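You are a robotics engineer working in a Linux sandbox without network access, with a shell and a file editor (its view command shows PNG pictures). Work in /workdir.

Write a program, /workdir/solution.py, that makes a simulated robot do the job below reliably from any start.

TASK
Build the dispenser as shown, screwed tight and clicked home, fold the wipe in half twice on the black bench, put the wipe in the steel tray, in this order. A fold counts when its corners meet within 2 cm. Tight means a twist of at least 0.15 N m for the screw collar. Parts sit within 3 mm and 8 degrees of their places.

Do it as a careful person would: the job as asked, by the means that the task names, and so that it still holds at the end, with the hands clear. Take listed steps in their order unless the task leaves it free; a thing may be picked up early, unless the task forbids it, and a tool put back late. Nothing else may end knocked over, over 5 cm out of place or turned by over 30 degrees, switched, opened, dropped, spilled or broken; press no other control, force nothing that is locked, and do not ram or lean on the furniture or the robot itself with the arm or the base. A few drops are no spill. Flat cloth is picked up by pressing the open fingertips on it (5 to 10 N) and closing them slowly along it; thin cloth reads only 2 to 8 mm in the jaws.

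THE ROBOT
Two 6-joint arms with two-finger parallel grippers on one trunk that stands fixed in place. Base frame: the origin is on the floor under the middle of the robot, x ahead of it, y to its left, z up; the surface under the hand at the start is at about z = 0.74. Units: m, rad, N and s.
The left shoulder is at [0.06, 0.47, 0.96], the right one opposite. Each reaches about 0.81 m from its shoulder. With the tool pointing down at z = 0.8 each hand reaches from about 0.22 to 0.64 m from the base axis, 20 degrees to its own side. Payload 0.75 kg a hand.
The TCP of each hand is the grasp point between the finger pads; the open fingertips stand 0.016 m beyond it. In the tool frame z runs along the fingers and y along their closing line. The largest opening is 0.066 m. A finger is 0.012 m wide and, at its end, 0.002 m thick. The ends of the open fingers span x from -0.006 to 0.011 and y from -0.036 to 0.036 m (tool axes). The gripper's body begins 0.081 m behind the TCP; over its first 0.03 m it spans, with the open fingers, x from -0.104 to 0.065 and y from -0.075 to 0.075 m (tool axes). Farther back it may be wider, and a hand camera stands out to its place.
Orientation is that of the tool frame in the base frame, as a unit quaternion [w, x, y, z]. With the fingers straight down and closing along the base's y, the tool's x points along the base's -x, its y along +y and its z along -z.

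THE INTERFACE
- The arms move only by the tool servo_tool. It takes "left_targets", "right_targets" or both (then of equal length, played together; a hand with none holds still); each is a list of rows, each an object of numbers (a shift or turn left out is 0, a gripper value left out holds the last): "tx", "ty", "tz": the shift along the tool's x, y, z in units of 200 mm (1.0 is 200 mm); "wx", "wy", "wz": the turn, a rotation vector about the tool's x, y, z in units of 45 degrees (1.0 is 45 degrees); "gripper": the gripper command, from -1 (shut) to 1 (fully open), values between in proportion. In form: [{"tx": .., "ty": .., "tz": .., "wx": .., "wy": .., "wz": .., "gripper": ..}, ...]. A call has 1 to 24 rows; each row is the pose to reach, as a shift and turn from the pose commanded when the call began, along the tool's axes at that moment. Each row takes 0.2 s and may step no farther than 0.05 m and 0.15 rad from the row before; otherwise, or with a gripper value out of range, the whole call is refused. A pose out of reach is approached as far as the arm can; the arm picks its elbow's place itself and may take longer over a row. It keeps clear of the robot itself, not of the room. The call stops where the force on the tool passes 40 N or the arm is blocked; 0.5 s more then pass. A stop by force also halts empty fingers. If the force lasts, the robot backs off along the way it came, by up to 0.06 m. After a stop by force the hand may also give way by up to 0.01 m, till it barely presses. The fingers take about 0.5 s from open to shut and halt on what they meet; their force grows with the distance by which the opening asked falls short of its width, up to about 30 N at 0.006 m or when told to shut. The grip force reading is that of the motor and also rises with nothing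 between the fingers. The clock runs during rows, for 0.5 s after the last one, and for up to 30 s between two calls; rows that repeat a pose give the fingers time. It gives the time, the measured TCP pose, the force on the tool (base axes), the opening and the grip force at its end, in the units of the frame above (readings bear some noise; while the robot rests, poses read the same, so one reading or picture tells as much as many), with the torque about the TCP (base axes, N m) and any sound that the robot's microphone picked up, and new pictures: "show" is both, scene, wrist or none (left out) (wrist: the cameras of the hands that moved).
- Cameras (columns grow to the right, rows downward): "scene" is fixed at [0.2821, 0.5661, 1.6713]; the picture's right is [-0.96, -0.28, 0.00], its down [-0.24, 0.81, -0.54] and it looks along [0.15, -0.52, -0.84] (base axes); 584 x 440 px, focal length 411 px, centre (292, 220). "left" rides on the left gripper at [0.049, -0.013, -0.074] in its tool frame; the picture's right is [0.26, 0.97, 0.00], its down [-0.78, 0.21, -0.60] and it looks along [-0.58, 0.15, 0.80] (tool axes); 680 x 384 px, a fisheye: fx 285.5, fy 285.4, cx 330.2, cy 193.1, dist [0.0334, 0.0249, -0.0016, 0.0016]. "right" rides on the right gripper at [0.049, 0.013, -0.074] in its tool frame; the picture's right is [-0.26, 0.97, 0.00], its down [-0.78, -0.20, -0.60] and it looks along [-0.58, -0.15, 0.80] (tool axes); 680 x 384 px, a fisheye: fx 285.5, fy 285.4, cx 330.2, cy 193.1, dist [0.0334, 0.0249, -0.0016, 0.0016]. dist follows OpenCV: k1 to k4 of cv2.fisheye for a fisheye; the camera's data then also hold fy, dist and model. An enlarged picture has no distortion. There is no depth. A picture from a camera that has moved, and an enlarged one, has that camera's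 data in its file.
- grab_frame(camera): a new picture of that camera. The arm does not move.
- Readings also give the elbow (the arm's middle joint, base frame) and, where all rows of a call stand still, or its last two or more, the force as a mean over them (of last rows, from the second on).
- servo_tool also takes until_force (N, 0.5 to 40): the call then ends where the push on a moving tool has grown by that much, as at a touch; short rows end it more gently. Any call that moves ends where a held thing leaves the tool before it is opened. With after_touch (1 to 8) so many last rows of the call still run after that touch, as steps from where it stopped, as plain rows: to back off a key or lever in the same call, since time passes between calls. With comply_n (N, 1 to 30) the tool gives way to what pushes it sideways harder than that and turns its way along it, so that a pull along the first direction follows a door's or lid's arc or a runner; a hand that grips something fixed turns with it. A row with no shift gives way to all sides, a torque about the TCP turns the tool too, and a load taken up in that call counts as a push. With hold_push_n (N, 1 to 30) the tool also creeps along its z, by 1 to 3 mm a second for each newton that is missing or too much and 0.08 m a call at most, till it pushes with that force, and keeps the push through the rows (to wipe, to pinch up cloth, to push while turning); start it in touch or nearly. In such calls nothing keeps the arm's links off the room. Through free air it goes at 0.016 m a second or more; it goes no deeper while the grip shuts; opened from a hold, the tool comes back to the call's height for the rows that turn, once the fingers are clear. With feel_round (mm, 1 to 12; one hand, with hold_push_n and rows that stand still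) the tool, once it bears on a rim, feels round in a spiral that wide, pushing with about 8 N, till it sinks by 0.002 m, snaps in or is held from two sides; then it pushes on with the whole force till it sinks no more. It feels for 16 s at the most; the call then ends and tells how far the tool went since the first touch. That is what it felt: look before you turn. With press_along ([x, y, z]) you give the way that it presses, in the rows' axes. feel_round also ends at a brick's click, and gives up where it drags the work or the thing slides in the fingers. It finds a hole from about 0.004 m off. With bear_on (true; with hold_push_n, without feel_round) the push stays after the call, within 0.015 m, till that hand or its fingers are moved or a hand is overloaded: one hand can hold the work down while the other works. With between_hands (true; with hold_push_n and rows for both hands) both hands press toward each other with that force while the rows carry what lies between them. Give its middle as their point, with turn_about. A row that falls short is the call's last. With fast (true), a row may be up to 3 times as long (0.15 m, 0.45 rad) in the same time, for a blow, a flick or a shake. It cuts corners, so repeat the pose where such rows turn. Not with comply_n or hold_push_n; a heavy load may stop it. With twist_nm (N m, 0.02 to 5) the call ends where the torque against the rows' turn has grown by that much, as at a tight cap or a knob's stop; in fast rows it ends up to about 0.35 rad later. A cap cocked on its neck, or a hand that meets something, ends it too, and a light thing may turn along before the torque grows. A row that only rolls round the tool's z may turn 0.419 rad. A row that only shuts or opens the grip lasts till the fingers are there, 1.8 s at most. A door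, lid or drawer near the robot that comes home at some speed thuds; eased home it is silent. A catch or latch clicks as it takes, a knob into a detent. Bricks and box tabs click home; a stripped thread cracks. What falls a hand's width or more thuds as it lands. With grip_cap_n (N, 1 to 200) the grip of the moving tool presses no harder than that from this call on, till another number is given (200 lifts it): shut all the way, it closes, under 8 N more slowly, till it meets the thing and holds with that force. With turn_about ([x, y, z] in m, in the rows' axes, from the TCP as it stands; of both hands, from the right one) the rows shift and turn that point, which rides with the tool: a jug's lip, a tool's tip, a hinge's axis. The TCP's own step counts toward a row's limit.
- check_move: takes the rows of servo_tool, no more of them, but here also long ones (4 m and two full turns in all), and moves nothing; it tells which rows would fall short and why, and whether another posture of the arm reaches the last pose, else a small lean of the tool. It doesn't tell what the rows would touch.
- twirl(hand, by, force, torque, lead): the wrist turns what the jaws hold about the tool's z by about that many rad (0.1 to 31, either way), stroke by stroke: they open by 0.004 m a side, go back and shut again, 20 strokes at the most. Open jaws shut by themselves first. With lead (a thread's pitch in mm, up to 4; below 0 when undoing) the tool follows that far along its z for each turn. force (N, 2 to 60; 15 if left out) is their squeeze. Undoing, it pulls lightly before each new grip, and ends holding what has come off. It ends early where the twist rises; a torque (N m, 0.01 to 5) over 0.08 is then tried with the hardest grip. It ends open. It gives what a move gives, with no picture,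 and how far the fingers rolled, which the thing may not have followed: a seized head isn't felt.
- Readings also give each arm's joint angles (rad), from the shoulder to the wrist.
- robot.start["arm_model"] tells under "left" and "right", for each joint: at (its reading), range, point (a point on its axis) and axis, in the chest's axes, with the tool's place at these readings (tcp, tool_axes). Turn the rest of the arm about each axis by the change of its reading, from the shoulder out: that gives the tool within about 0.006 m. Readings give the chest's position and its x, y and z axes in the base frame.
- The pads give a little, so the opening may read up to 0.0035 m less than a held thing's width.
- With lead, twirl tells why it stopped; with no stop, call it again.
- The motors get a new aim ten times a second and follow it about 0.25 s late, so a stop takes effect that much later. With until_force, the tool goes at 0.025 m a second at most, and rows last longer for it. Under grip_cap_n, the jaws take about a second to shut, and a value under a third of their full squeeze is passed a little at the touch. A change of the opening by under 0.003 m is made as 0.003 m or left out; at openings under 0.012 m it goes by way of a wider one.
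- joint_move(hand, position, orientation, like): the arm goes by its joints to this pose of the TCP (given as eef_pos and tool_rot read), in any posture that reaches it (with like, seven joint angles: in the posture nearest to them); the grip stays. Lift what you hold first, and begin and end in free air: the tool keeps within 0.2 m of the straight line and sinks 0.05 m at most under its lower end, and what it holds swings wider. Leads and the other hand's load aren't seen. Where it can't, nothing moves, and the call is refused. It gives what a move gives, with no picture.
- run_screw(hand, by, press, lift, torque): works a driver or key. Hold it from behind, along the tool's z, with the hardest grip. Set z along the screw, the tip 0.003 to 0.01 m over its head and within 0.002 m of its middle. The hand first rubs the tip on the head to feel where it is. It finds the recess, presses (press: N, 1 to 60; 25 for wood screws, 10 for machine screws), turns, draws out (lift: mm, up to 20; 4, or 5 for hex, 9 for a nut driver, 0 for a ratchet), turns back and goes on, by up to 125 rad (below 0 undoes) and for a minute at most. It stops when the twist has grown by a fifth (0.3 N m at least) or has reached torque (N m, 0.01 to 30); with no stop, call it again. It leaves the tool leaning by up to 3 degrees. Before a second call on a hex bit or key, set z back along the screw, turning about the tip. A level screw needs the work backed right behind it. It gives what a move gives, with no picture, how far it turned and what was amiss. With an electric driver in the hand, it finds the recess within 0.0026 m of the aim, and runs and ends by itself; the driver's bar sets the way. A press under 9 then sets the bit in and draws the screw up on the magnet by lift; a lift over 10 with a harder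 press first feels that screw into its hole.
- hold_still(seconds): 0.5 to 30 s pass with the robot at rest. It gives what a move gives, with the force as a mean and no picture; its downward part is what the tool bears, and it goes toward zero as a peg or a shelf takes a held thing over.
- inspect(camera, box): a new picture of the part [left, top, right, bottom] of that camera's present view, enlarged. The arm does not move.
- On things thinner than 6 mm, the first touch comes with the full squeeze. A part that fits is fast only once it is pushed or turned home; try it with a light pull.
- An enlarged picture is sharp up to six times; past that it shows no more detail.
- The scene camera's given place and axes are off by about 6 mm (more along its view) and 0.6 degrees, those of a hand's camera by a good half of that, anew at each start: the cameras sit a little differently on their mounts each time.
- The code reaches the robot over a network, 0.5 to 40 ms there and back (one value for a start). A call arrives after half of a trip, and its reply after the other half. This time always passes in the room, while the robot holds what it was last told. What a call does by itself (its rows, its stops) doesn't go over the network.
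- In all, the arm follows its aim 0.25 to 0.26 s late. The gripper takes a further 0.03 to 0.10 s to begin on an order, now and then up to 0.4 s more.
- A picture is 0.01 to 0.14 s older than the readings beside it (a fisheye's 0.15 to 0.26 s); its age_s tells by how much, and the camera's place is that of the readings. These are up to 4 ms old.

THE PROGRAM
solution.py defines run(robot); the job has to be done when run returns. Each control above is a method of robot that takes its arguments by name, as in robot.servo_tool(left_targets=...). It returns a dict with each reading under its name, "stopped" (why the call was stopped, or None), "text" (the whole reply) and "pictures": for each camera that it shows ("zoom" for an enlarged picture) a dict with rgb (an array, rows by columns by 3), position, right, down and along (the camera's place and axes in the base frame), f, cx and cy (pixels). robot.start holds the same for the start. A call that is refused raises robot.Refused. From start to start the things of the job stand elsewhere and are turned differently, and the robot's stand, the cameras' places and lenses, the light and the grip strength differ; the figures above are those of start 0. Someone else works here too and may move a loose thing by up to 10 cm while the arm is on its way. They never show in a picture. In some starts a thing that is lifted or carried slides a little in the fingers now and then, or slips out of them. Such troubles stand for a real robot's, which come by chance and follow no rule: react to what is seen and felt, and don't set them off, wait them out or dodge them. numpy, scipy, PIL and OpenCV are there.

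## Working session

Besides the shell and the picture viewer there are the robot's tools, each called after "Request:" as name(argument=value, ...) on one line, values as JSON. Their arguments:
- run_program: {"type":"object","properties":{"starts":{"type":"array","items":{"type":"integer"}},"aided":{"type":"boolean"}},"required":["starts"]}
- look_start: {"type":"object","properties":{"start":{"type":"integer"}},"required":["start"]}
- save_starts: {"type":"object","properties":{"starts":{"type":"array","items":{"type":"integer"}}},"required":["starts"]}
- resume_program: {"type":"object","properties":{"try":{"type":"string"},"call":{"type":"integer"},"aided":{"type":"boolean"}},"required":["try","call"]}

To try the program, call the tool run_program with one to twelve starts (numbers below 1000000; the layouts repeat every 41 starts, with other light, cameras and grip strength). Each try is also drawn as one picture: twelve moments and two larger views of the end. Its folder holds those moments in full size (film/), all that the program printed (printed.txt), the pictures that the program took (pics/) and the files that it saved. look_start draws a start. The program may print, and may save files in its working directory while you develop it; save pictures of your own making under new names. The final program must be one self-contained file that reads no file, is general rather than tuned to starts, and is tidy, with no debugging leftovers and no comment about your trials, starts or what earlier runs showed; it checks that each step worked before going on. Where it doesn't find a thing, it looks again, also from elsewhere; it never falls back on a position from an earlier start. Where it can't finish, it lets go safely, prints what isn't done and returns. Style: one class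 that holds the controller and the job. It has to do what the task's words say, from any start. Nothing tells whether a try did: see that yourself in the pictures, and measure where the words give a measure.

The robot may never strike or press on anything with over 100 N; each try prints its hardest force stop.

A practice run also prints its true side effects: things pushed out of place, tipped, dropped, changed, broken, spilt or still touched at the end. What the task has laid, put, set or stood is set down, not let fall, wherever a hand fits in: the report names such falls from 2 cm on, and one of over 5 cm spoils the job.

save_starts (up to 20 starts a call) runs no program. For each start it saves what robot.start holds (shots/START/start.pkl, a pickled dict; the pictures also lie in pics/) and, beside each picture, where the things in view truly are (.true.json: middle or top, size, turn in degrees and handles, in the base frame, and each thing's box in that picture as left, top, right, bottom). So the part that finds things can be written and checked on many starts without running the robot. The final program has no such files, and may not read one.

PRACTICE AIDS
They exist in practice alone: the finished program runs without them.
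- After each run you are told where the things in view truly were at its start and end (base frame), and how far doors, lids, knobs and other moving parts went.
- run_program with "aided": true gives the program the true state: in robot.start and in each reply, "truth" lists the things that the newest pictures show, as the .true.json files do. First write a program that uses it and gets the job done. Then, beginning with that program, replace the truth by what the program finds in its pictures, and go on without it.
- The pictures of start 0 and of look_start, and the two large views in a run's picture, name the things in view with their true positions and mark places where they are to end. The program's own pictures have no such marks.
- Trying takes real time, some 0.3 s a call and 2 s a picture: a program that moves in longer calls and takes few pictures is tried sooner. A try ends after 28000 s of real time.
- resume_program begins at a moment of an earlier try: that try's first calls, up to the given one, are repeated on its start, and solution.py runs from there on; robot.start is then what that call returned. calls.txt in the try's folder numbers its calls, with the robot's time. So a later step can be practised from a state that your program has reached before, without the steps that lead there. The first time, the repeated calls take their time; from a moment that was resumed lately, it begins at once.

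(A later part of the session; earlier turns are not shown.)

```bash
cd /workdir; cat src/00_head.py src/06_parts.py src/10_class.py src/80_job.py src/90_run.py
```

```text
"""Build the alcohol dispenser, fold the wipe twice and lay it in the steel tray.

Poses are 4 x 4 matrices in the base frame; units are m, rad and N.
"""
from itertools import product, takewhile
from types import SimpleNamespace as Record

import cv2
import numpy as np
from scipy import ndimage
from scipy.spatial import ConvexHull, cKDTree
from scipy.spatial.transform import Rotation

X, Y, Z = np.eye(3)
BENCH = 0.74                # height of the bench top
FINGERTIP = 0.016           # how far the fingertips stand beyond the TCP
OPENING = 0.066             # largest opening of the jaws
PARTS_AREA = (0.50, 0.27), (0.31, 0.37)     # middle and half sizes of where things are looked for
WIPE_AREA = (0.48, -0.08), (0.20, 0.28)
TRAY_AREA = (0.48, -0.38), (0.20, 0.24)
LEAFLET_AREA = (0.82, 0.15), (0.16, 0.30)
STATIONS = {    # where the hands look from: x, y, z, yaw, lean and the azimuth of the lean
    'left': [(0.36, 0.24, 0.98, 0.0, 0.2, 3.1), (0.42, 0.12, 0.97, 0.9, 0.3, -1.6), (0.52, 0.32, 0.96, 1.3, 0.35, -0.3),
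             (0.55, 0.46, 0.97, 0.1, 0.2, 3.1), (0.34, 0.50, 0.97, -0.4, 0.35, 2.8), (0.33, 0.35, 0.96, -1.6, 0.25, 1.6),
             (0.56, 0.33, 0.95, -2.1, 0.35, 0.3), (0.47, 0.13, 0.98, -0.6, 0.1, -0.6), (0.44, 0.38, 0.98, 0.0, 0.1, 3.1)],
    'right': [(0.42, -0.35, 0.98, -0.9, 0.2, 2.2), (0.42, -0.42, 0.98, 0.6, 0.25, -2.2),
              (0.52, -0.22, 0.97, 1.7, 0.3, -0.5), (0.36, -0.12, 1.0, 1.2, 0.25, -2.4),
              (0.40, -0.06, 1.0, 0.0, 0.15, 2.5), (0.50, -0.05, 0.96, -1.2, 0.35, 1.2)]}
ROW_KEYS = ('tx', 'ty', 'tz', 'wx', 'wy', 'wz')


def unit(v):
    v = np.asarray(v, float)
    return v / np.maximum(np.linalg.norm(v, axis=-1, keepdims=True), 1e-12)


def norm(v):
    return np.linalg.norm(v, axis=-1)


def cheapest(*options):
    return min(options, key=lambda option: option.cost)


def wrap(angle, period=2 * np.pi):
    return (angle + period / 2) % period - period / 2


def heading(angle):
    return np.stack([np.cos(angle), np.sin(angle), 0.0 * angle], axis=-1)


def azimuth(v):
    return np.arctan2(v[..., 1], v[..., 0])


def turn(vector):
    """Rotation matrix of a rotation vector."""
    return cv2.Rodrigues(np.asarray(vector, float))[0]


def turn_vector(matrix):
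    return Rotation.from_matrix(matrix).as_rotvec()


def angle_between(A, B):
    return np.arccos(np.clip((np.sum(A[:3, :3] * B[:3, :3]) - 1) / 2, -1, 1))


def pose(position=(0, 0, 0), rotation=np.eye(3)):
    T = np.eye(4)
    T[:3, :3], T[:3, 3] = rotation, position
    return T


def inverse(T):
    return pose(-T[:3, :3].T @ T[:3, 3], T[:3, :3].T)


def apply(T, points):
    return np.asarray(points) @ T[:3, :3].T + T[:3, 3]


def shifted(T, shift):
    moved = T.copy()
    moved[..., :3, 3] += shift
    return moved


def turned(T, vector, centre=None):
    """The pose turned by a rotation vector (base axes) about a point, by default its own origin."""
    centre = T[:3, 3] if centre is None else centre
    R = turn(vector)
    return pose(centre + R @ (T[:3, 3] - centre), R @ T[:3, :3])


def offset(A, B, point=(0, 0, 0)):
    """How far a point that rides with a pose shifts, and how far the pose turns, from A to B."""
    return np.r_[apply(B, point) - apply(A, point), turn_vector(B[:3, :3] @ A[:3, :3].T)]


def swing(a, b):
    """Shortest rotation vector that takes direction a to direction b."""
    axis = np.cross(a, b)
    return unit(axis) * np.arctan2(norm(axis), np.dot(a, b))


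def downward(yaw, lean=0.0, toward=0.0):
    """Tool axes with the fingers down, turned by yaw, the fingers then leant toward an azimuth."""
    return turn(np.cross(heading(toward), Z) * lean) @ turn(Z * yaw) @ np.diag([-1.0, 1.0, -1.0])
def square(z, half):
    return ring(z, 0, (half, half), count=4)


def labels(half_width, distance, heights):
    """Outlines of the bands of a label on each of four walls."""
    return [np.array([[distance, -half_width, low], [distance, half_width, low], [distance, half_width, high],
                      [distance, -half_width, high]]) / 1000 @ turn(Z * wall * np.pi / 2).T
            for wall in range(4) for low, high in zip(heights, heights[1:])]


FORMS = {
    'bottle': shape([np.vstack([lathe((0, 1.9), (2, 3.85), (67.3, 3.85), (69.3, 2.35), half=(22.2, 22.2)),
                                ring(72, 15.1)]), lathe((72, 15.1), (85, 15.2), (85.9, 14.7))],
                    [ring(85.9, 9)] + labels(20.1, 26.15, (27.6, 53.3, 59.8)), middle=43, hue=(34, 14), sides=4,
                    marks=[(square(62, 27), 1)], blur=4),
    'pump': shape([lathe((-72.4, 2.8), (-30.2, 2.8)), lathe((-30.2, 2.8), (-24.1, 7.6), (0, 7.6)),
                   lathe((0, 14.5), (2.1, 14.5)), lathe((2.1, 6.2), (33.2, 6.2), (33.7, 5.7)),
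                   lathe((33.7, 3.2), (40, 3.2), (40.5, 2.7))], middle=-16, sides=1,
                  rest=pose(Z * 0.0143, turn(Y * np.radians(80.9))),
                  marks=[(ring(7, 0, (21, 2.8), (-50, 0), 4), 1), (ring(13, 0, (13, 7.6), (-14, 0), 4), 1),
                         (ring(13, 0, (2, 14), (1, 0), 4), 1), (ring(18, 0, (16, 4), (20, 0), 4), 1)]),
    'stem': shape([lathe((33.7, 3.2), (39.3, 3.2), (40.5, 2))], [ring(40.5, 2), ring(39.3, 3.2), ring(33.7, 5.45)],
                  middle=36),
    'collar': shape([lathe((0, 20.9), (10.8, 20.9), (13.1, 20.6), (13.8, 20.3))], [ring(13.7, 20.4), ring(13.8, 7.35)],
                    middle=7, hue=(0, 16), marks=[(ring(10, 21), 1)], blur=3),
    'sleeve': shape([lathe((0, 10.5), (0.6, 11.15), (24.5, 11.15), (25.1, 10.55))],
                    [ring(25.1, 10.55), ring(25.1, 7.4), ring(24.5, 6.8)], [ring(0.6, 6.8)], mouth=(0.0245, 0.0065),
                    middle=12.5, hue=(152, 25), marks=[(ring(16, 12), 1)], blur=3),
    'dish': shape([lathe((0, 7), (8.5, 22.8), (20, 23.55))],
                  [ring(20, 23.55), ring(20, 22.2)], [ring(13.5, 17)], mouth=(0.02, 0.0217), middle=14,
                  marks=[(ring(20, 23.5), 1)]),
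    'cover': shape([lathe((0, 27.2), (12.2, 27.2), (13.95, 26.45), (14.7, 24.7))], middle=7.5, hue=(214, 20),
                   marks=[(ring(10, 27.5), 1)], blur=3),
    'nest': shape([block((-32, 32), (-46.2, 46.2), (0, 1.6)), block((-32.1, 32.1), (-32.1, 32.1), (1.6, 21.5))],
                  [square(21.5, 32.1), square(21.5, 28)], middle=15, sides=2,
                  marks=[(square(21.5, 32), 1), (ring(1.6, 0, (32, 46), count=4), 1)]),
    'stand': shape([lathe((0, 28), (4.8, 28)), lathe((4.8, 14), (78.9, 14))],
                   [ring(4.8, 28), ring(78.9, 14), ring(78.9, 9.1)], middle=40,
                   marks=[(ring(4.8, 28), 1), (ring(78.9, 14), 1), (ring(78.9, 9.1), -1)]),
    'tray': shape([lathe((0, 6), (22, 10), half=(100, 100))], [ring(22, 10, (100, 100))], middle=11, sides=4,
                  marks=[(ring(22, 10, (100, 100)), 1)], blur=4),
    'leaflet': shape([np.vstack([block((-96, 96), (-210, 210), (0,)), block((-2, 2), (-210, 210), (265,))])],
                     middle=100, sides=2, marks=[(ring(0, 0, (96, 210), count=4), 1)], blur=5),
    'wipe': shape([block((-152, 152), (-152, 152), (0, 1))], hue=(195, 30), sides=4, marks=[(square(1, 152), 1)],
                  blur=12),
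    'corner': shape([], [np.array([[0, 0, 1], [22, 0, 1], [0, 0, 1], [0, 22, 1]]) / 1000], middle=1, sides=1,
                    marks=[(np.array([[0, 0, 1], [30, 0, 1], [0, 30, 1]]) / 1000, 1.6)], blur=1.5),
}

# The hand in its tool frame; the finger is the one on the side of +y, with the jaws shut.
FINGER = [np.vstack([block((-1, 9), (0, 2), (16,)), block((-27, 20), (6, 25), (-50,))]),
          block((-28, 28), (6, 27), (-78, -47))]
PALM = [block((-22, 22), (-78, 78), (-108, -75)), block((15, 66), (-26, 26), (-97, -68)),
        block((-117, -20), (-27, 27), (-142, -94)), block((-42, 42), (-42, 42), (-250, -85))]
PAD = np.array([0.0035, 0, 0.012])       # middle of the gripping ends of the fingers
HUB = np.array([0, 0, 0.012])            # the point between them that stays put when the wrist rolls
TIP = np.array([0.004, 0, FINGERTIP])    # middle of the fingertips
FINGER_FACES, PALM_FACES = [faces(body) for body in FINGER], [faces(body) for body in PALM]
FINGER_SKIN, PALM_SKIN = [np.vstack([surface_points(body, 0.014) for body in bodies]) for bodies in (FINGER, PALM)]
ROBOT_STAND = surface_points(block((120, 185), (-620, 620), (740, 835)), 0.02)

# Where a part may be gripped: height on its axis and width there. It is fitted with the first of these grips.
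GRIPS = {'bottle': [(0.078, 0.029)], 'pump': [(0.019, 0.012), (-0.014, 0.0145), (-0.040, 0.005)],
         'collar': [(0.007, 0.040)], 'sleeve': [(0.014, 0.021)], 'dish': [(0.014, 0.046)], 'cover': [(0.007, 0.053)]}

# The dispenser from the bottom up. A part is aimed at onto, to within play, and ends seat above that one's origin. So
# far above the seat it clears the work (clear) and may catch on an edge (rim). A push fit is pressed at its floor.
STEPS = {
    'bottle': Record(onto='nest', play=0.003, seat=0.004, clear=0.0175, rim=0.0175, floor=None),
    'pump': Record(onto='bottle', play=0.006, seat=0.086, clear=0.0725, rim=0.0725, floor=None),
    'collar': Record(onto='stem', play=0.0018, seat=-0.003, clear=0.0435, rim=0.025, floor=None),
    'sleeve': Record(onto='stem', play=0.0016, seat=0.005, clear=0.0355, rim=0.0287, floor=None),
    'dish': Record(onto='stem', play=0.0015, seat=0.0337, clear=0.0068, rim=0.0068, floor=0.0135),
    'cover': Record(onto='dish', play=0.002, seat=0.0137, clear=0.0063, rim=0.0063, floor=0.0147),
}
AWKWARD = 5.0                   # a part whose grasp costs more than this is first moved to a better spot
LEAD = 0.003 / (2 * np.pi)      # how far the collar sinks for each radian
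COLLAR_HOME = -0.009            # its height over the pump's origin when it is right down
NEST_SETBACK = 0.207            # how far behind the bench's front edge the nest is bolted down
SIDE = 0.303                    # of the open wipe
HALVED = np.array([[0, 1, 0], [0, -1, 0], [1, -1, 0], [1, 1, 0]]) * [0.145, SIDE / 2, 0]
LEANS = np.array([(x, y, 0) for x in np.arange(-8, 9) * 0.15 for y in np.arange(-8, 9) * 0.15 if np.hypot(x, y) < 1.25])
TILTS = Rotation.from_rotvec(np.cross(LEANS, Z)).as_matrix()
TWISTS = np.arange(-3, 4) * 0.25
CELL = 0.005                    # of the map of the room over the bench
MAP_ORIGIN, MAP_SIZE = np.array([0.05, -0.65, BENCH]), np.array([180, 260, 70])
# Points on the hand, the room that each needs, and how far it moves along y as the jaws open.
HAND_PROBES = np.array([(*point, 0.018, 0) for body in PALM for point in surface_points(body, 0.026)]
                       + [(*point * [1, side, 1], 0.004, side / 2) for body in FINGER for point in surface_points(body, 0.02)
                          for side in (1, -1)])

# How a hand handles a corner of the wipe. Each leg of its way has stops, a speed and the number of hands that then look
# at their targets. A stop is given from the target: the fingertips' place (along the wipe's side, across toward the other
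# hand, up), how far the corner should have swivelled and turned over since it was pinched, and how much that matters.
FIRST_FOLD = Record(gap=0.13, opening=0.052, bite=0.012, give=0.011, firm=(0.001, 0.001), lean=0, skew=0.2, slack=0.018, exit=(0, 0, 0.045), legs={
    'hang': ([(-0.038, 0.016, 0.325, 0.8, 0, 1)], 0.02, 0),
    'land': ([(0.152, 0.016, 0.125, 0.8, 0, 1)], 0.044, 0),
    'return': ([(0.12, 0.016, 0.1, 0.6, 0, 1), (0.078, 0.016, 0.066, 0.4, 0, 1)], 0.02, 2),
    'approach': ([(0.044, 0.016, 0.043, 0.1, 0, 1), (0.022, 0.016, 0.027, 0, 0, 2)], 0.012, 2),
    'lay': ([(0.013, 0.016, 0.012, 0, 0, 2)], 0.012, 0)})
SECOND_FOLD = Record(gap=0.053, opening=OPENING, bite=0.015, give=0.008, firm=(0.00165, 0.001), lean=0.5, skew=0, slack=0.024, exit=(-0.02, -0.02, 0.04), legs={
    'haul': ([(0.251, 0.021, 0.115, 0, 1, 2)], 0.02, 0),
    'return': ([(0.226, 0.021, 0.095, 0, 1, 2), (0.18, 0.021, 0.09, 0, 1.4, 2)], 0.02, 1),
    'lay': ([(0.1, 0.022, 0.064, 0, 2.2, 2), (0.064, 0.025, 0.04, 0, 3, 2), (0.037, 0.026, 0.015, 0, 3, 2)], 0.012, 0)})
TRAY_LAYING = Record(gap=np.inf, opening=OPENING, bite=0.012, give=0.01, firm=(0.001,), lean=0, skew=0.2, slack=0.024, exit=(0, 0, 0.05), legs={
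    'lift': ([(0.19, 0.19, 0.045, 0, 0, 1)], 0.014, 0),
    'lay': ([(0.11, 0.11, 0.045, 0, 0, 1), (0.05, 0.05, 0.03, 0, 0, 1), (0.015, 0.015, 0.014, 0, 0, 2)], 0.014, 0)})
HAULS = 0.135, 0.085            # how far the halved wipe may be drawn back as its end is turned over
HEAD_ON = 15.0                  # what it costs if the arm on the open side reaches along the halved wipe, not across it
SLIDING = 15.0                  # what it costs to slide the halved wipe elsewhere
REACH = 0.76                    # no corner farther from a shoulder, over the bench, can be handled


# What may be wrong with an arm's readings, as standard deviations: joint zeros, place of the shoulder,
# place and turn of the camera on the hand.
ARM_ERRORS = np.array([0.012, 0.008, 0.008, 0.05, 0.04, 0.055] + [0.007] * 3 + [0.004] * 3 + [0.006] * 3)
STIFFNESS = np.array([43, 265, 227, 10, 37, 10.4])     # of the joints, N m per rad


class Unfinished(Exception):
    """A step of the job can't be done."""


class Mishap(Exception):
    """Something has gone wrong that another attempt may put right."""


class DispenserJob:
    """The controller and the job."""

    def __init__(self, robot):
        self.robot = robot
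        self.left, self.right = self.arms = [self.describe_arm(name) for name in ('left', 'right')]
        self.places = {}        # where each thing that isn't in a hand stands
        self.sightings = []     # what the cameras have seen of these places
        self.missing = {}       # where things that have gone astray were last
        self.built = []         # the parts that are in their places
        self.ground = None      # outline of the part of the bench where they stood
        self.room = None        # map of the free room over the bench
        self.sites = []         # where the halved wipe may lie
        self.outlines = []      # corners of the wipe: as it is supposed to lie and, during a step, as it lay before
        self.sounds = ''        # what the microphone has picked up during the present step

    @staticmethod
    def given_pose(picture):
        axes = np.array([picture['right'], picture['down'], picture['along']]).T
        return pose(picture['position'], Rotation.from_matrix(axes).as_matrix())


    # ------------------------------------------------------------------ the job

    def fold_twice(self):
        self.stand_back()
        self.outlines = [self.wipe_corners()]
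        self.persist(self.find_tray, attempts=2)
        self.rate_sites()
        self.persist(self.fold_wipe, attempts=3)

    def withdraw(self):
        """Set down what the hands still hold and take them away."""
        try:
            if self.left.held:
                self.put_aside(self.left)
        except Mishap as mishap:
            print(f'While letting go, {mishap}.')
        self.stand_back()

    def work(self):
        steps = [('look over the bench', self.survey), ('build the dispenser', self.build_dispenser),
                 ('fold the wipe twice', self.fold_twice),
                 ('put the wipe in the tray', lambda: self.persist(self.lay_in_tray, attempts=3))]
        try:
            while steps:
                steps[0][1]()
                print(f'Done: {steps.pop(0)[0]}.')
        except (Unfinished, self.robot.Refused) as trouble:
            print(f"Not done: {', '.join(name for name, _ in steps)}, because {trouble}.")
        self.withdraw()


def run(robot):
    DispenserJob(robot).work()
```

```bash
cd /workdir; cat src/30_vision.py src/05_shapes.py
```

```text
    # ------------------------------------------------------------------ cameras

    def make_view(self, arm, picture):
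        """A hand camera's picture with the readings that belong to it."""
        q = self.backward(arm, self.given_pose(picture) @ inverse(arm.mount))
        return Record(arm=arm, q=q, width=arm.width, rgb=picture['rgb'] * arm.balance, dist=picture.get('dist'),
                      focal=np.array([picture['f'], picture.get('fy', picture['f'])]),
                      centre=np.array([picture['cx'], picture['cy']]) - 0.5, pose=self.camera(arm, q))

    def look(self, arm, points=None):
        """A picture from the resting hand, enlarged round these points if any are given."""
        if not arm.rested:
            self.call('hold_still', seconds=0.5)
            arm.rested = True
        if points is None:
            return self.make_view(arm, self.robot.grab_frame(camera=arm.name)['pictures'][arm.name])
        whole = self.imagine(arm, self.tool(arm))
        limit = np.array(whole.rgb.shape[1::-1])
        pixels = np.clip(self.project(whole, points), 0, limit)
        half = np.clip(np.ptp(pixels, axis=0).max() / 2 + 18, 56, limit[1] / 2)
        middle = np.clip((pixels.min(0) + pixels.max(0)) / 2, half, limit - half)
        reply = self.robot.inspect(camera=arm.name, box=np.r_[middle - half, middle + half].round().tolist())
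        return self.make_view(arm, reply['pictures']['zoom'])

    def imagine(self, arm, T):
        """The geometry of the view that the hand would have at this pose."""
        q = self.joints(arm, T)
        return Record(**{**vars(arm.lens), 'q': q, 'width': arm.width, 'pose': self.camera(arm, q)})

    @staticmethod
    def white_balance(rgb):
        """Gains that take the colour cast out of a picture of mostly grey things."""
        pixels = rgb[(rgb.min(2) > 35) & (rgb.max(2) < 160)].astype(np.float32)
        return 1 / np.median(pixels / pixels.mean(1, keepdims=True), axis=0)

    def camera(self, arm, q=None, errors=None):
        """Where the hand's camera truly is."""
        errors = arm.errors if errors is None else errors
        return self.tool(arm, q, errors) @ turned(shifted(arm.mount, errors[9:12]), errors[12:15])

    @staticmethod
    def project(view, points):
        p = apply(inverse(view.pose), points)
        if view.dist is None:
            return p[..., :2] / np.maximum(p[..., 2:], 1e-6) * view.focal + view.centre
        angle = np.arctan2(norm(p[..., :2]), p[..., 2])
        bent = angle * np.polyval([*view.dist[::-1], 1.0], angle ** 2)
        return unit(p[..., :2]) * bent[..., None] * view.focal + view.centre

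    @staticmethod
    def rays(view, pixels):
        """Directions (base axes) in which these pixels look."""
        p = (np.asarray(pixels, float) - view.centre) / view.focal
        if view.dist is None:
            angle = np.arctan(norm(p))
        else:
            table = np.linspace(0, 1.5, 600)
            angle = np.interp(norm(p), table * np.polyval([*view.dist[::-1], 1.0], table ** 2), table)
        local = np.concatenate([unit(p) * np.sin(angle)[..., None], np.cos(angle)[..., None]], axis=-1)
        return local @ view.pose[:3, :3].T

    def on_plane(self, view, pixels, height):
        rays, eye = self.rays(view, pixels), view.pose[:3, 3]
        return eye + rays * ((height - eye[2]) / np.minimum(rays[..., 2:], -0.02))

    def in_sight(self, view, points, margin=3):
        """Which points lie in the picture and not behind the hand's own fingers."""
        pixels = self.project(view, points)
        rows, columns = view.rgb.shape[:2]
        seen = np.all((pixels > margin) & (pixels < np.array([columns, rows]) - 1 - margin), axis=-1)
        seen &= unit(points - view.pose[:3, 3]) @ view.pose[:3, 2] > np.cos(1.08)
        to_tool = inverse(self.tool(view.arm, view.q))
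        local, eye = apply(to_tool, points), apply(to_tool, view.pose[:3, 3])
        for side in (1, -1):
            for planes in FINGER_FACES:
                mirror, gap = np.array([1, side, 1]), Y * view.width / 2
                seen &= ~pierces(planes, local * mirror - gap, eye * mirror - gap, skin=-0.001)
        return seen

    @staticmethod
    def tint(rgb, hue):
        """How strongly (0 to 1) pixels have a hue, given as (degrees, tolerance)."""
        hsv = cv2.cvtColor(np.asarray(rgb, np.float32), cv2.COLOR_RGB2HSV)
        near = np.clip(2 - np.abs(wrap(hsv[..., 0] - hue[0], 360)) / hue[1] * 1.5, 0, 1)
        return near * hsv[..., 1] * hsv[..., 2] / (hsv[..., 2] + 15)

    # ------------------------------------------------------------------ fitting shapes to pictures

    def edges(self, view, form, T, others=(), count=130):
        """Visible edge points of a shape, their tangents (both in its frame), and which of them outline it."""
        eye = apply(inverse(T), view.pose[:3, 3])
        axes = turn(swing(Z, unit(form.middle - eye)))
        spacing = 2 * np.pi * form.size / count
        pieces = []
        for body in form.bodies:
            flat = (body - eye) @ axes
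            hull = cv2.convexHull((flat[:, :2] / flat[:, 2:] * 1000).astype(np.float32), returnPoints=False)[:, 0]
            pieces.append(resample(body[hull], spacing))
        pieces += [resample(line, spacing) for line in form.lines + form.sunk]
        source = np.concatenate([np.full(len(points), i) for i, (points, _) in enumerate(pieces)])
        points, tangents = (np.vstack(each) for each in zip(*pieces))
        seen, outline = np.ones(len(points), bool), source < len(form.bodies)
        for i, planes in enumerate(form.faces):
            seen &= ~pierces(planes, points, eye)
            outline &= (source == i) | ~pierces(planes, points, eye, skin=-0.0003, behind=1.0)
        if form.sunk:
            height, radius = form.mouth
            through = points + (eye - points) * ((height - points[:, 2]) / (eye[2] - points[:, 2]))[:, None]
            sunk = source >= len(form.bodies) + len(form.lines)
            seen[sunk] = (norm(through[sunk, :2]) < radius) & (eye[2] > height)
        placed = apply(T, points)
        seen &= self.in_sight(view, placed)
        for other, place in others:
            local = inverse(place)
            for planes in other.faces:
                seen &= ~pierces(planes, apply(local, placed), apply(local, view.pose[:3, 3]))
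        return Record(points=points[seen], tangents=tangents[seen], outline=outline[seen], source=source[seen])

    def edge_pixels(self, view, edges, T):
        """Where edge points fall in the picture, and their normals, which point outward on the outline."""
        pixels = self.project(view, apply(T, edges.points))
        along = unit(self.project(view, apply(T, edges.points + edges.tangents * 1e-4)) - pixels)
        return pixels, np.c_[along[:, 1], -along[:, 0]]

    def search(self, view, form, guesses, reach, others=()):
        """Slide each guessed pose over the picture, by up to reach; give the one that meets the edges best."""
        eye = view.pose[:3, 3]
        scale = view.focal[0] / norm(apply(guesses[0], form.middle) - eye)
        shrink = min(1.0, 1 / (scale * max(0.0005, reach / 30)))
        small = cv2.resize(view.rgb, None, fx=shrink, fy=shrink, interpolation=cv2.INTER_AREA)
        small = cv2.GaussianBlur(small, (0, 0), 0.7)
        span = int(np.ceil(reach * scale * shrink))
        fields = self.edge_directions(small)
        if form.hue:
            tint = self.tint(small, form.hue)
            slope = np.dstack([cv2.Sobel(tint, -1, 1, 0), cv2.Sobel(tint, -1, 0, 1)]) / 8
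            fields = np.dstack([fields, -slope / (norm(slope)[..., None] + 0.04)])
        fields = np.pad(fields, ((span + 1, span + 1), (span + 1, span + 1), (0, 0)))
        best = (-np.inf, guesses[0])
        for T in guesses:
            edges = self.edges(view, form, T, others, count=80)
            if len(edges.points) < 12:
                continue
            pixels, normals = self.edge_pixels(view, edges, T)
            weights = np.c_[normals[:, 0] ** 2 - normals[:, 1] ** 2, 2 * normals[:, 0] * normals[:, 1]]
            if form.hue:
                weights = np.c_[weights * ~edges.outline[:, None], 2 * normals * edges.outline[:, None]]
            total = np.zeros((2 * span + 1, 2 * span + 1), np.float32)
            for (u, v), weight in zip(np.round((pixels + 0.5) * shrink + 0.5).astype(int), weights.astype(np.float32)):
                total += fields[v:v + 2 * span + 1, u:u + 2 * span + 1] @ weight
            score = total.max() / (len(pixels) + 10)
            if score > best[0]:
                v, u = np.unravel_index(total.argmax(), total.shape)
                middle = apply(T, form.middle)
                ray = self.rays(view, self.project(view, middle) + (np.array([u, v]) - span) / shrink)
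                best = (score, shifted(T, eye + ray * norm(middle - eye) - middle))
        return best[1]

    @staticmethod
    def edge_directions(image, contrast=3.0):
        """Edge strength (0 to 1) times the cosine and sine of twice the edge normal's angle."""
        gx, gy = cv2.Sobel(image, -1, 1, 0) / 8, cv2.Sobel(image, -1, 0, 1) / 8
        field = np.dstack([(gx * gx - gy * gy).mean(2), (2 * gx * gy).mean(2)])
        return field / (norm(field)[..., None] + contrast ** 2)

    @staticmethod
    def find_edges(view, pixels, normals, window):
        """For each edge point: how far along its normal (pixels) the picture shows an edge, and how clearly."""
        if not hasattr(view, 'smooth'):
            view.smooth = cv2.GaussianBlur(view.rgb, (0, 0), 1.0 if view.dist is None else 0.6)
        offsets = np.arange(-np.ceil(window) - 1.5, np.ceil(window) + 1.6, 0.5)
        colours = 0
        for aside in (-1.5, 0, 1.5):
            grid = (pixels + aside * normals[:, ::-1] * [1, -1])[:, None] + offsets[:, None] * normals[:, None]
            colours += cv2.remap(view.smooth, grid.astype(np.float32), None, cv2.INTER_LINEAR,
                                 borderMode=cv2.BORDER_REPLICATE) / 3
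        slope = norm(colours[:, 2:] - colours[:, :-2]) / np.sqrt(3)
        clear = slope / (slope + 3.0)
        before, here, after = slope[:, :-2], slope[:, 1:-1], slope[:, 2:]
        clear = clear[:, 1:-1] * ((here >= before) & (here > after))
        offsets = offsets[2:-2]
        pick = np.arange(len(pixels)), (clear * np.exp(-0.5 * (offsets / window) ** 2)).argmax(1)
        curve = np.minimum(before[pick] - 2 * here[pick] + after[pick], -1e-6)
        return offsets[pick[1]] + 0.5 * np.clip((before[pick] - after[pick]) / (2 * curve), -0.5, 0.5), clear[pick]

    def fit(self, views, form, guess, spread, start=None, axes=np.eye(3), others=()):
        """Refine a pose on the edges in the views.

        spread holds the guess's standard deviations along and about the given axes. The result tells which
        share of the shape's visible edges the pictures bear out.
        """
        T = guess if start is None else start
        both = np.kron(np.eye(2), axes)
        prior = both @ np.diag(1 / np.square(spread)) @ both.T
        for slack in (0.002, 0.0015, 0.001, 0.0007, 0.0005, 0.0004):
            middle = apply(T, form.middle)
            effects, misses, clears, windows = [], [], [], []
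            for view in views:
                edges = self.edges(view, form, T, others)
                if len(edges.points) < 12:
                    continue
                pixels, normals = self.edge_pixels(view, edges, T)
                window = max(1.5, slack * view.focal[0] / norm(middle - view.pose[:3, 3]))
                miss, clear = self.find_edges(view, pixels, normals, window)
                points = apply(T, edges.points)
                pull = np.array([((self.project(view, points + axis * 1e-4) - pixels) * normals).sum(1) * 1e4
                                 for axis in (X, Y, Z)]).T
                effects.append(np.c_[pull, np.cross(points - middle, pull)])
                misses.append(miss), clears.append(clear), windows.append(np.full(len(miss), window))
            if not effects:
                return Record(pose=T, support=0.0, count=0)
            effect, miss, clear, window = map(np.concatenate, (effects, misses, clears, windows))
            drift = np.r_[middle - apply(guess, form.middle), turn_vector(T[:3, :3] @ guess[:3, :3].T)]
            step = np.zeros(6)
            for softness in (1.0, 0.5, 0.3, 0.2):
                weight = 0.3 * clear ** 2 / (1 + ((miss - effect @ step) / np.maximum(window * softness, 0.5)) ** 2) ** 2
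                step = np.linalg.solve(effect.T @ (effect * weight[:, None]) + prior,
                                       effect.T @ (weight * miss) - prior @ drift)
            T = shifted(turned(T, step[3:], middle), step[:3])
        borne = (clear > 0.3) & (np.abs(miss - effect @ step) < np.maximum(0.8, window * 0.6))
        return Record(pose=T, support=borne.mean(), count=len(miss), firmness=effect.T @ (effect * weight[:, None]),
                      pull=effect.T @ (weight * (miss - effect @ step)))


def ring(z, radius, half=(0, 0), centre=(0, 0), count=48):
    """A circle at height z, or a rectangle with corners of that radius; given in mm."""
    angles = (np.arange(count) + 0.5) * 2 * np.pi / count
    spokes = np.c_[np.cos(angles), np.sin(angles)]
    return np.c_[spokes * radius + np.sign(spokes) * half + centre, np.full(count, z)] / 1000


def lathe(*profile, half=(0, 0)):
    """Vertices of a convex body from (z, radius) pairs in mm."""
    return np.vstack([ring(z, radius, half) for z, radius in profile])


def block(xs, ys, zs):
    return np.array([[x, y, z] for x in xs for y in ys for z in zs]) / 1000


def faces(vertices):
    return np.unique(ConvexHull(vertices).equations.round(6), axis=0)


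def surface_points(vertices, spacing):
    """Points spread over a convex body."""
    points = []
    for a, b, c in vertices[ConvexHull(vertices).simplices]:
        count = int(max(norm(b - a), norm(c - a)) / spacing) + 1
        points += [a + ((b - a) * i + (c - a) * k) / count for i in range(count + 1) for k in range(count + 1 - i)]
    return np.array(points)[np.unique(np.round(np.array(points) / spacing), axis=0, return_index=True)[1]]


def shape(bodies, lines=(), sunk=(), mouth=None, middle=0.0, hue=None, marks=(), blur=1.2, sides=0,
          rest=np.eye(4)):
    """Convex bodies, the edges drawn on them, and edges seen only through a round mouth (z, radius).

    marks are loops inside which it is brighter or more coloured (1) or darker (-1), true to within blur.
    rest is its pose on a level surface; it then looks the same from so many sides (0: from all).
    """
    corners, middle = np.vstack([*bodies, *lines]), Z * middle / 1000
    size = norm(corners - middle).max()
    skin = np.vstack([surface_points(body, max(0.004, size / 14)) for body in bodies] or lines)
    return Record(bodies=bodies, faces=[faces(body) for body in bodies], lines=list(lines), sunk=list(sunk),
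                  mouth=mouth, middle=middle, hue=hue, marks=marks, blur=blur / 1000, sides=sides, rest=rest,
                  corners=corners, size=size, skin=skin)


def depth_in(form, T, point):
    """How deep a point lies inside a shape at this pose; below zero it is outside."""
    local = np.r_[apply(inverse(T), point), 1]
    return max((-(planes @ local).max() for planes in form.faces), default=-1.0)


def pierces(planes, points, eye, skin=0.00015, behind=0.0):
    """Which lines of sight, from the eye to the points and so far behind them, pass through a convex body."""
    way = eye - points
    height = points @ planes[:, :3].T + planes[:, 3] + skin
    slope = way @ planes[:, :3].T
    cut = -height / np.where(np.abs(slope) < 1e-12, 1e-12, slope)
    enter = np.maximum(np.where(slope <= -1e-12, cut, -np.inf).max(1), -behind / norm(way))
    leave = np.minimum(np.where(slope > -1e-12, cut, np.inf).min(1), 1.0)
    return enter < leave


def resample(loop, spacing):
    """Evenly spaced points and tangents along a closed polygon."""
    steps = np.roll(loop, -1, axis=0) - loop
    ends = np.cumsum(norm(steps))
    count = max(8, int(ends[-1] / spacing))
    along = (np.arange(count) + 0.5) * ends[-1] / count
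    i = np.searchsorted(ends, along)
    tangents = unit(steps[i])
    return loop[i] + steps[i] - tangents * (ends[i] - along)[:, None], tangents
```

```bash
cd /workdir; cat dev/util.py dev/cloth_util.py dev/spy2.py dev/cloth19.py; cat tmp/dr.sh
```

```text
import pickle,time,traceback
np.set_printoptions(precision=4,suppress=True,linewidth=200)
NAMES=dict(bottle='dispenser bottle',pump='dispenser pump',sleeve='travel lock sleeve',collar='screw collar',dish='pump dish',cover='dust cover',wipe='wipe',tray='steel tray',stand='pump stand')
KNOWN=('clock','left_','right_','chest','stops so far','left joints allow','right joints allow')
class Dev(DispenserJob):
    n=0;calls=0;clock=0;snaps=True
    def __init__(self,robot):
        DispenserJob.__init__(self,robot);self.scene0={k:v for k,v in robot.start['pictures']['scene'].items() if k!='rgb'}
    def call(self,control,**a):
        r=DispenserJob.call(self,control,**a);self.clock=r['clock'];self.calls+=1
        x=[l for l in r['text'].split('\n') if l and not l.startswith(KNOWN)]
        if x:self.note('  !!',control,' | '.join(x))
        return r
    def look(self,*a,**k):
        self.calls+=1;return DispenserJob.look(self,*a,**k)
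    def note(self,*w):
        def f(x):
            if isinstance(x,np.ndarray) and x.dtype.kind=='f':return str(np.round(x*1000,1) if abs(x).max()<0.3 else np.round(x,3))
            if isinstance(x,float):return '%.4f'%x
            if isinstance(x,(tuple,list)):return '('+' '.join(map(f,x))+')'
            return str(x)
        open('log.txt','a').write('%d %.0fs '%(self.calls,self.clock)+' '.join(map(f,w))+'\n')
    def trace(self,tag,view,form,fit,guess,others=()):
        self.note(tag,'sup %.2f n %d'%(fit.support,fit.count),offset(guess,fit.pose,form.middle),'at',apply(fit.pose,form.middle),'#%d'%self.n)
        im=view.rgb[...,::-1].clip(0,255).astype(np.uint8).copy();e=self.edges(view,form,fit.pose,others)
        for p in self.project(view,apply(fit.pose,e.points)):cv2.circle(im,tuple(np.round(p*16).astype(int).tolist()),22,(255,0,255),-1,cv2.LINE_AA,4)
        cv2.imwrite('t%02d_%s.jpg'%(self.n,tag.replace(' ','_')),im)
        pickle.dump(dict(view={**vars(view),'arm':view.arm.name,'smooth':None,'rgb':cv2.imencode('.jpg',view.rgb.clip(0,255).astype(np.uint8),[1,96])[1]},errors=view.arm.errors.copy(),guess=guess,fit=vars(fit),others=[([k for k in FORMS if FORMS[k] is f][0],T) for f,T in others]),open('t%02d.pkl'%self.n,'wb'));self.n+=1
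    def snap(self,tag,c,size):
        sc=self.scene0;C=self.given_pose(sc);self.calls+=1
        d=apply(inverse(C),c);u=np.clip(sc['cx']+sc['f']*d[0]/d[2],20,564);v=np.clip(sc['cy']+sc['f']*d[1]/d[2],20,420);h=size/d[2]*sc['f']
        r=self.robot.inspect(camera='scene',box=[float(x) for x in(max(0,u-h*1.33),max(0,v-h),min(584,u+h*1.33),min(440,v+h))])
        cv2.imwrite('t%02d_%s.jpg'%(self.n,tag),r['pictures']['zoom']['rgb'][...,::-1]);self.n+=1
        return {k:t for t in r.get('truth',[]) for k in NAMES if NAMES[k]==t['name']}
    def probe(self,name,tag):
        if tag=='slipped':
            T=self.snap(name+'_'+tag,self.tool(self.left)[:3,3],0.15);self.note('TRUTH slipped',self.tool(self.left)[:3,3],T.get(name));return
        if name in('bottle','pump') and tag!='done':return
        T=self.snap(name+'_'+tag,self.places['nest'].pose[:3,3]+Z*0.085,0.075)
        if 'bottle' in T:
            b=np.array(T['bottle']['centre']);self.note('TRUTH',name,tag,'bottle',b,T['bottle']['tilt'],T['bottle']['yaw'],*[(k,np.array(T[k]['centre'])-b,T[k]['tilt'],T[k]['yaw']) for k in STEPS if k in T and k in('pump',name) and k!='bottle' and norm((T[k]['centre']-b)[:2])<0.03],'#%d'%(self.n-1))
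    def save(self,tag):
        keep={k:v for k,v in vars(self).items() if k!='robot'}
        class P(pickle.Pickler):
            def persistent_id(s,o):
                if isinstance(o,Record):
                    for k in FORMS:
                        if FORMS[k] is o:return k
        P(open('state_%s.pkl'%tag,'wb')).dump(keep);self.note('SAVED',tag)
    @classmethod
    def load(cls,robot,data):
        import io
        class U(pickle.Unpickler):
            def persistent_load(s,k):return FORMS[k]
        j=cls.__new__(cls);vars(j).update(U(io.BytesIO(data)).load());j.robot=robot;return j
class Cloth(Dev):
    def shot(self,tag,c=None,size=0.2):
        c=self.wc if c is None else c
        w=self.snap(tag,np.array(c),size).get('wipe')
        if w:self.wc=np.array(w['centre']);self.own=np.array(w['own_corners']);self.note('WIPE',tag,(self.own*1000-[0,0,740]).round().astype(int).tolist(),w['top_z'],w['lies_open'],{k:v for k,v in w.items() if k not in('name','centre','corners','top_z','own_corners','lies_open','box')},'#%d'%(self.n-1))
        return self.own
    def hand(self,arm,tag):
        self.calls+=1;u=self.project(self.imagine(arm,self.tool(arm)),apply(self.tool(arm),TIP))
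        r=self.robot.inspect(camera=arm.name,box=[float(x) for x in(u[0]-150,max(0,u[1]-125),u[0]+150,min(384,u[1]+100))])
        cv2.imwrite('t%02d_%s.jpg'%(self.n,tag),r['pictures']['zoom']['rgb'][...,::-1]);self.n+=1
        for w in r.get('truth',[]):
            if w['name']=='wipe':self.wc=np.array(w['centre']);self.own=np.array(w['own_corners']);self.note('WIPE',tag,(self.own*1000-[0,0,740]).round().astype(int).tolist(),w['top_z'],w['lies_open'],'#%d'%(self.n-1))
    def mm(self,p):return ((np.array(p)-self.gauge)*1000-[0,0,740]).round().astype(int).tolist()
    def begin(self):
        w=[t for t in self.robot.start['truth'] if t['name']=='wipe'][0];self.wc=np.array(w['centre']);own=self.own=np.array(w['own_corners'])
        c=CACHE.get(tuple(np.round(self.scene0['position'],3).tolist()))
        if c:
            self.layout=c['start']
            for arm,v in zip(self.arms,c['arms']):arm.errors,arm.sag,arm.play=map(np.array,v);arm.unsure=True
            for k,T in c['places'].items():self.set_place(k,np.array(T),FORMS[k.split()[0]])
            self.park(self.right);self.park(self.left)
        else:self.layout=-1;self.survey();self.save('survey')
        self.wipe=np.array([self.places[f'corner {i}'].pose[:3,3] for i in range(4)]);self.wipe[:,2]=BENCH
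        self.gauge=(self.wipe.mean(0)-own.mean(0))*[1,1,0];self.note('GAUGE',self.gauge)
    def probe(self,name,tag,arms=()):
        if name!='wipe':return Dev.probe(self,name,tag)
        self.note('TIPS',tag,self.mm([apply(self.tool(a),TIP) for a in self.arms]),'WIDTH',*[round(a.width*1000,1) and '%.1f'%(a.width*1000) for a in self.arms])
        if tag in('set','shut'):return
        for a in arms:self.hand(a,tag)
        if not arms:self.shot(tag,self.wc,0.17)
    def show_cloth(self,tag,views,centre,reach,cell,points,corner=None):
        counts=np.full(2,4*int(reach/cell/2));origin=centre[:2]-(counts-1)*cell/2
        m=np.zeros(counts,np.uint8);m[tuple(np.round((points[:,:2]-origin)/cell).astype(int).T)]=1
        ims=[]
        for v in views:
            im,w=self.chart(v,origin,cell,counts,BENCH+0.003);im=(im*np.where(w>0,1,0.4)[...,None]).clip(0,255).astype(np.uint8)[...,::-1].copy()
            cv2.drawContours(im,cv2.findContours(m,cv2.RETR_LIST,cv2.CHAIN_APPROX_NONE)[0],-1,(0,0,255),1);ims.append(im[::-1,::-1])
        cv2.imwrite('t%02d_%s.jpg'%(self.n,tag),np.hstack(ims))
        pickle.dump(dict(views=[{**vars(v),'arm':v.arm.name,'smooth':None,'rgb':cv2.imencode('.jpg',(v.rgb/v.arm.balance).round().clip(0,255).astype(np.uint8),[1,96])[1]} for v in views],centre=centre,reach=reach,cell=cell,corner=corner,own=self.own+self.gauge,phase=self.phase,tools=[self.tool(a) for a in self.arms],widths=[a.width for a in self.arms],balance=[v.arm.balance for v in views]),open('t%02d.pkl'%self.n,'wb'));self.n+=1
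def run(robot):
    j=Cloth(robot)
    try:main(j,robot)
    except Exception:j.note(traceback.format_exc());print(traceback.format_exc()[-200:])
class Spy:
    def __init__(s,robot,job):s.r=robot;s.j=job;s.start=robot.start;s.Refused=robot.Refused
    def __getattr__(s,name):
        def f(**a):
            r=getattr(s.r,name)(**a)
            for w in r.get('truth',None) or []:
                if w['name']=='wipe' and r.get('pictures'):s.j.own=np.array(w['own_corners']);s.j.wc=np.array(w['centre'])
            return r
        return f
def fmt(P):return ' '.join('('+' '.join(str(int(round(v))) for v in p*1000)+')' for p in P)
def seen(j,arm,corner,miss,bare,blunt):
    d=j.own+j.gauge-corner[:3,3];low=d[(d[:,2]<0.02)&(norm(d)<0.09)];R=corner[:3,:3]
    j.note('SEEN',j.phase,arm.name[0],fmt([(miss@R)[:2]]),'truth',fmt(low@R),'bare',bare,'blunt %.1f'%(blunt*1000),'#%d'%(j.n-1))
def layers(j,tag,C,ids):
    P=apply(np.linalg.inv(C),(j.own+j.gauge)[ids]);j.note('STACK',j.phase,tag,fmt(np.vstack([P[0],P[1:]-P[0]])),'max',round(1000*norm(P[:,None]-P).max()))
def ends(j,tag):
    c=j.own+j.gauge
    for ids,o in((j.order[:2],j.order[3]),(j.order[:1:-1],j.order[0])):
        y=unit((c[o]-c[ids[0]])*[1,1,0]);x=np.cross(y,Z);x*=np.sign(x@(j.wc+j.gauge-c[o]))
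        layers(j,tag,pose([*c[ids[0],:2],BENCH],np.c_[x,y,Z]),ids)
def planned(j,p):
    w=getattr(p,'work',None);j.phase=3 if w is None else {'fold_once':1,'fold_again':2,'slide':9}[w.__name__]
    j.note('PLAN',j.phase,'%.1f'%p.cost,*['%s%.1f'%(r.arm.name[0],r.cost) for r in p.routes],j.mm(p.result) if w else '')
    if j.phase==1:
        a,b=[int(np.argmin(norm(j.own-r.source[:3,3]))) for r in p.routes];j.order=[(2*a-b)%4,a,b,(2*b-a)%4]
    if j.phase==2 and norm(j.own[j.order[2]]-p.routes[0].source[:3,3])>0.1:j.order=j.order[::-1]
def probe(j,name,tag):
    if name!='wipe':return Dev.probe(j,name,tag)
    if tag not in('down','laid','smooth','slid','found'):return
    j.shot(tag,j.wc,0.17 if j.phase in(0,1,9) else 0.13)
    if tag=='down':
        for r in j.routes:
            I=np.linalg.inv(r.target);tip=apply(j.tool(r.arm),TIP)
            j.note('AT',j.phase,tag,r.arm.name[0],'tip',fmt([apply(I,tip)]),'corners',fmt([apply(I,p) for p in j.own+j.gauge if norm(p-tip)<0.07]),'w','%.1f'%(r.arm.width*1000))
    elif j.phase in(1,9) and hasattr(j,'order'):ends(j,tag)
    elif j.phase==2:layers(j,tag,j.routes[0].target,j.order)
    elif j.phase==3:
        T=j.routes[0].target;layers(j,tag,pose(apply(T,(0.15,0.15,0.004)),T[:3,:3]*[-1,-1,1]),j.order)
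Cloth.seen=seen;Cloth.planned=planned;Cloth.probe=probe;Cloth.phase=0
def built(j,keep):
    for n in STEPS:
        p=j.places.pop(n);j.set_place('stem' if n=='pump' else n,j.seats(n)[0])
        if keep:j.places['loose '+n]=p
def main(j,robot):
    j.robot=Spy(robot,j);j.begin();built(j,j.layout not in(11,13,14,47,12))
    j.survey=j.build_dispenser=lambda:None
    j.work();j.shot('end',j.wc,0.13)
export OMP_NUM_THREADS=1 OPENBLAS_NUM_THREADS=1
echo $@ | tr ' ' '\n' | xargs -P2 -I{} python tools/dry.py {} 2>&1 | tail -8
for s in $@; do echo "== $s"; grep -E "PLAN|stance|smooth [lr]|Error|Mishap|MISHAP|slide" tmp/dry/$s/log.txt| cut -d' ' -f3- | cut -c1-200; done
```

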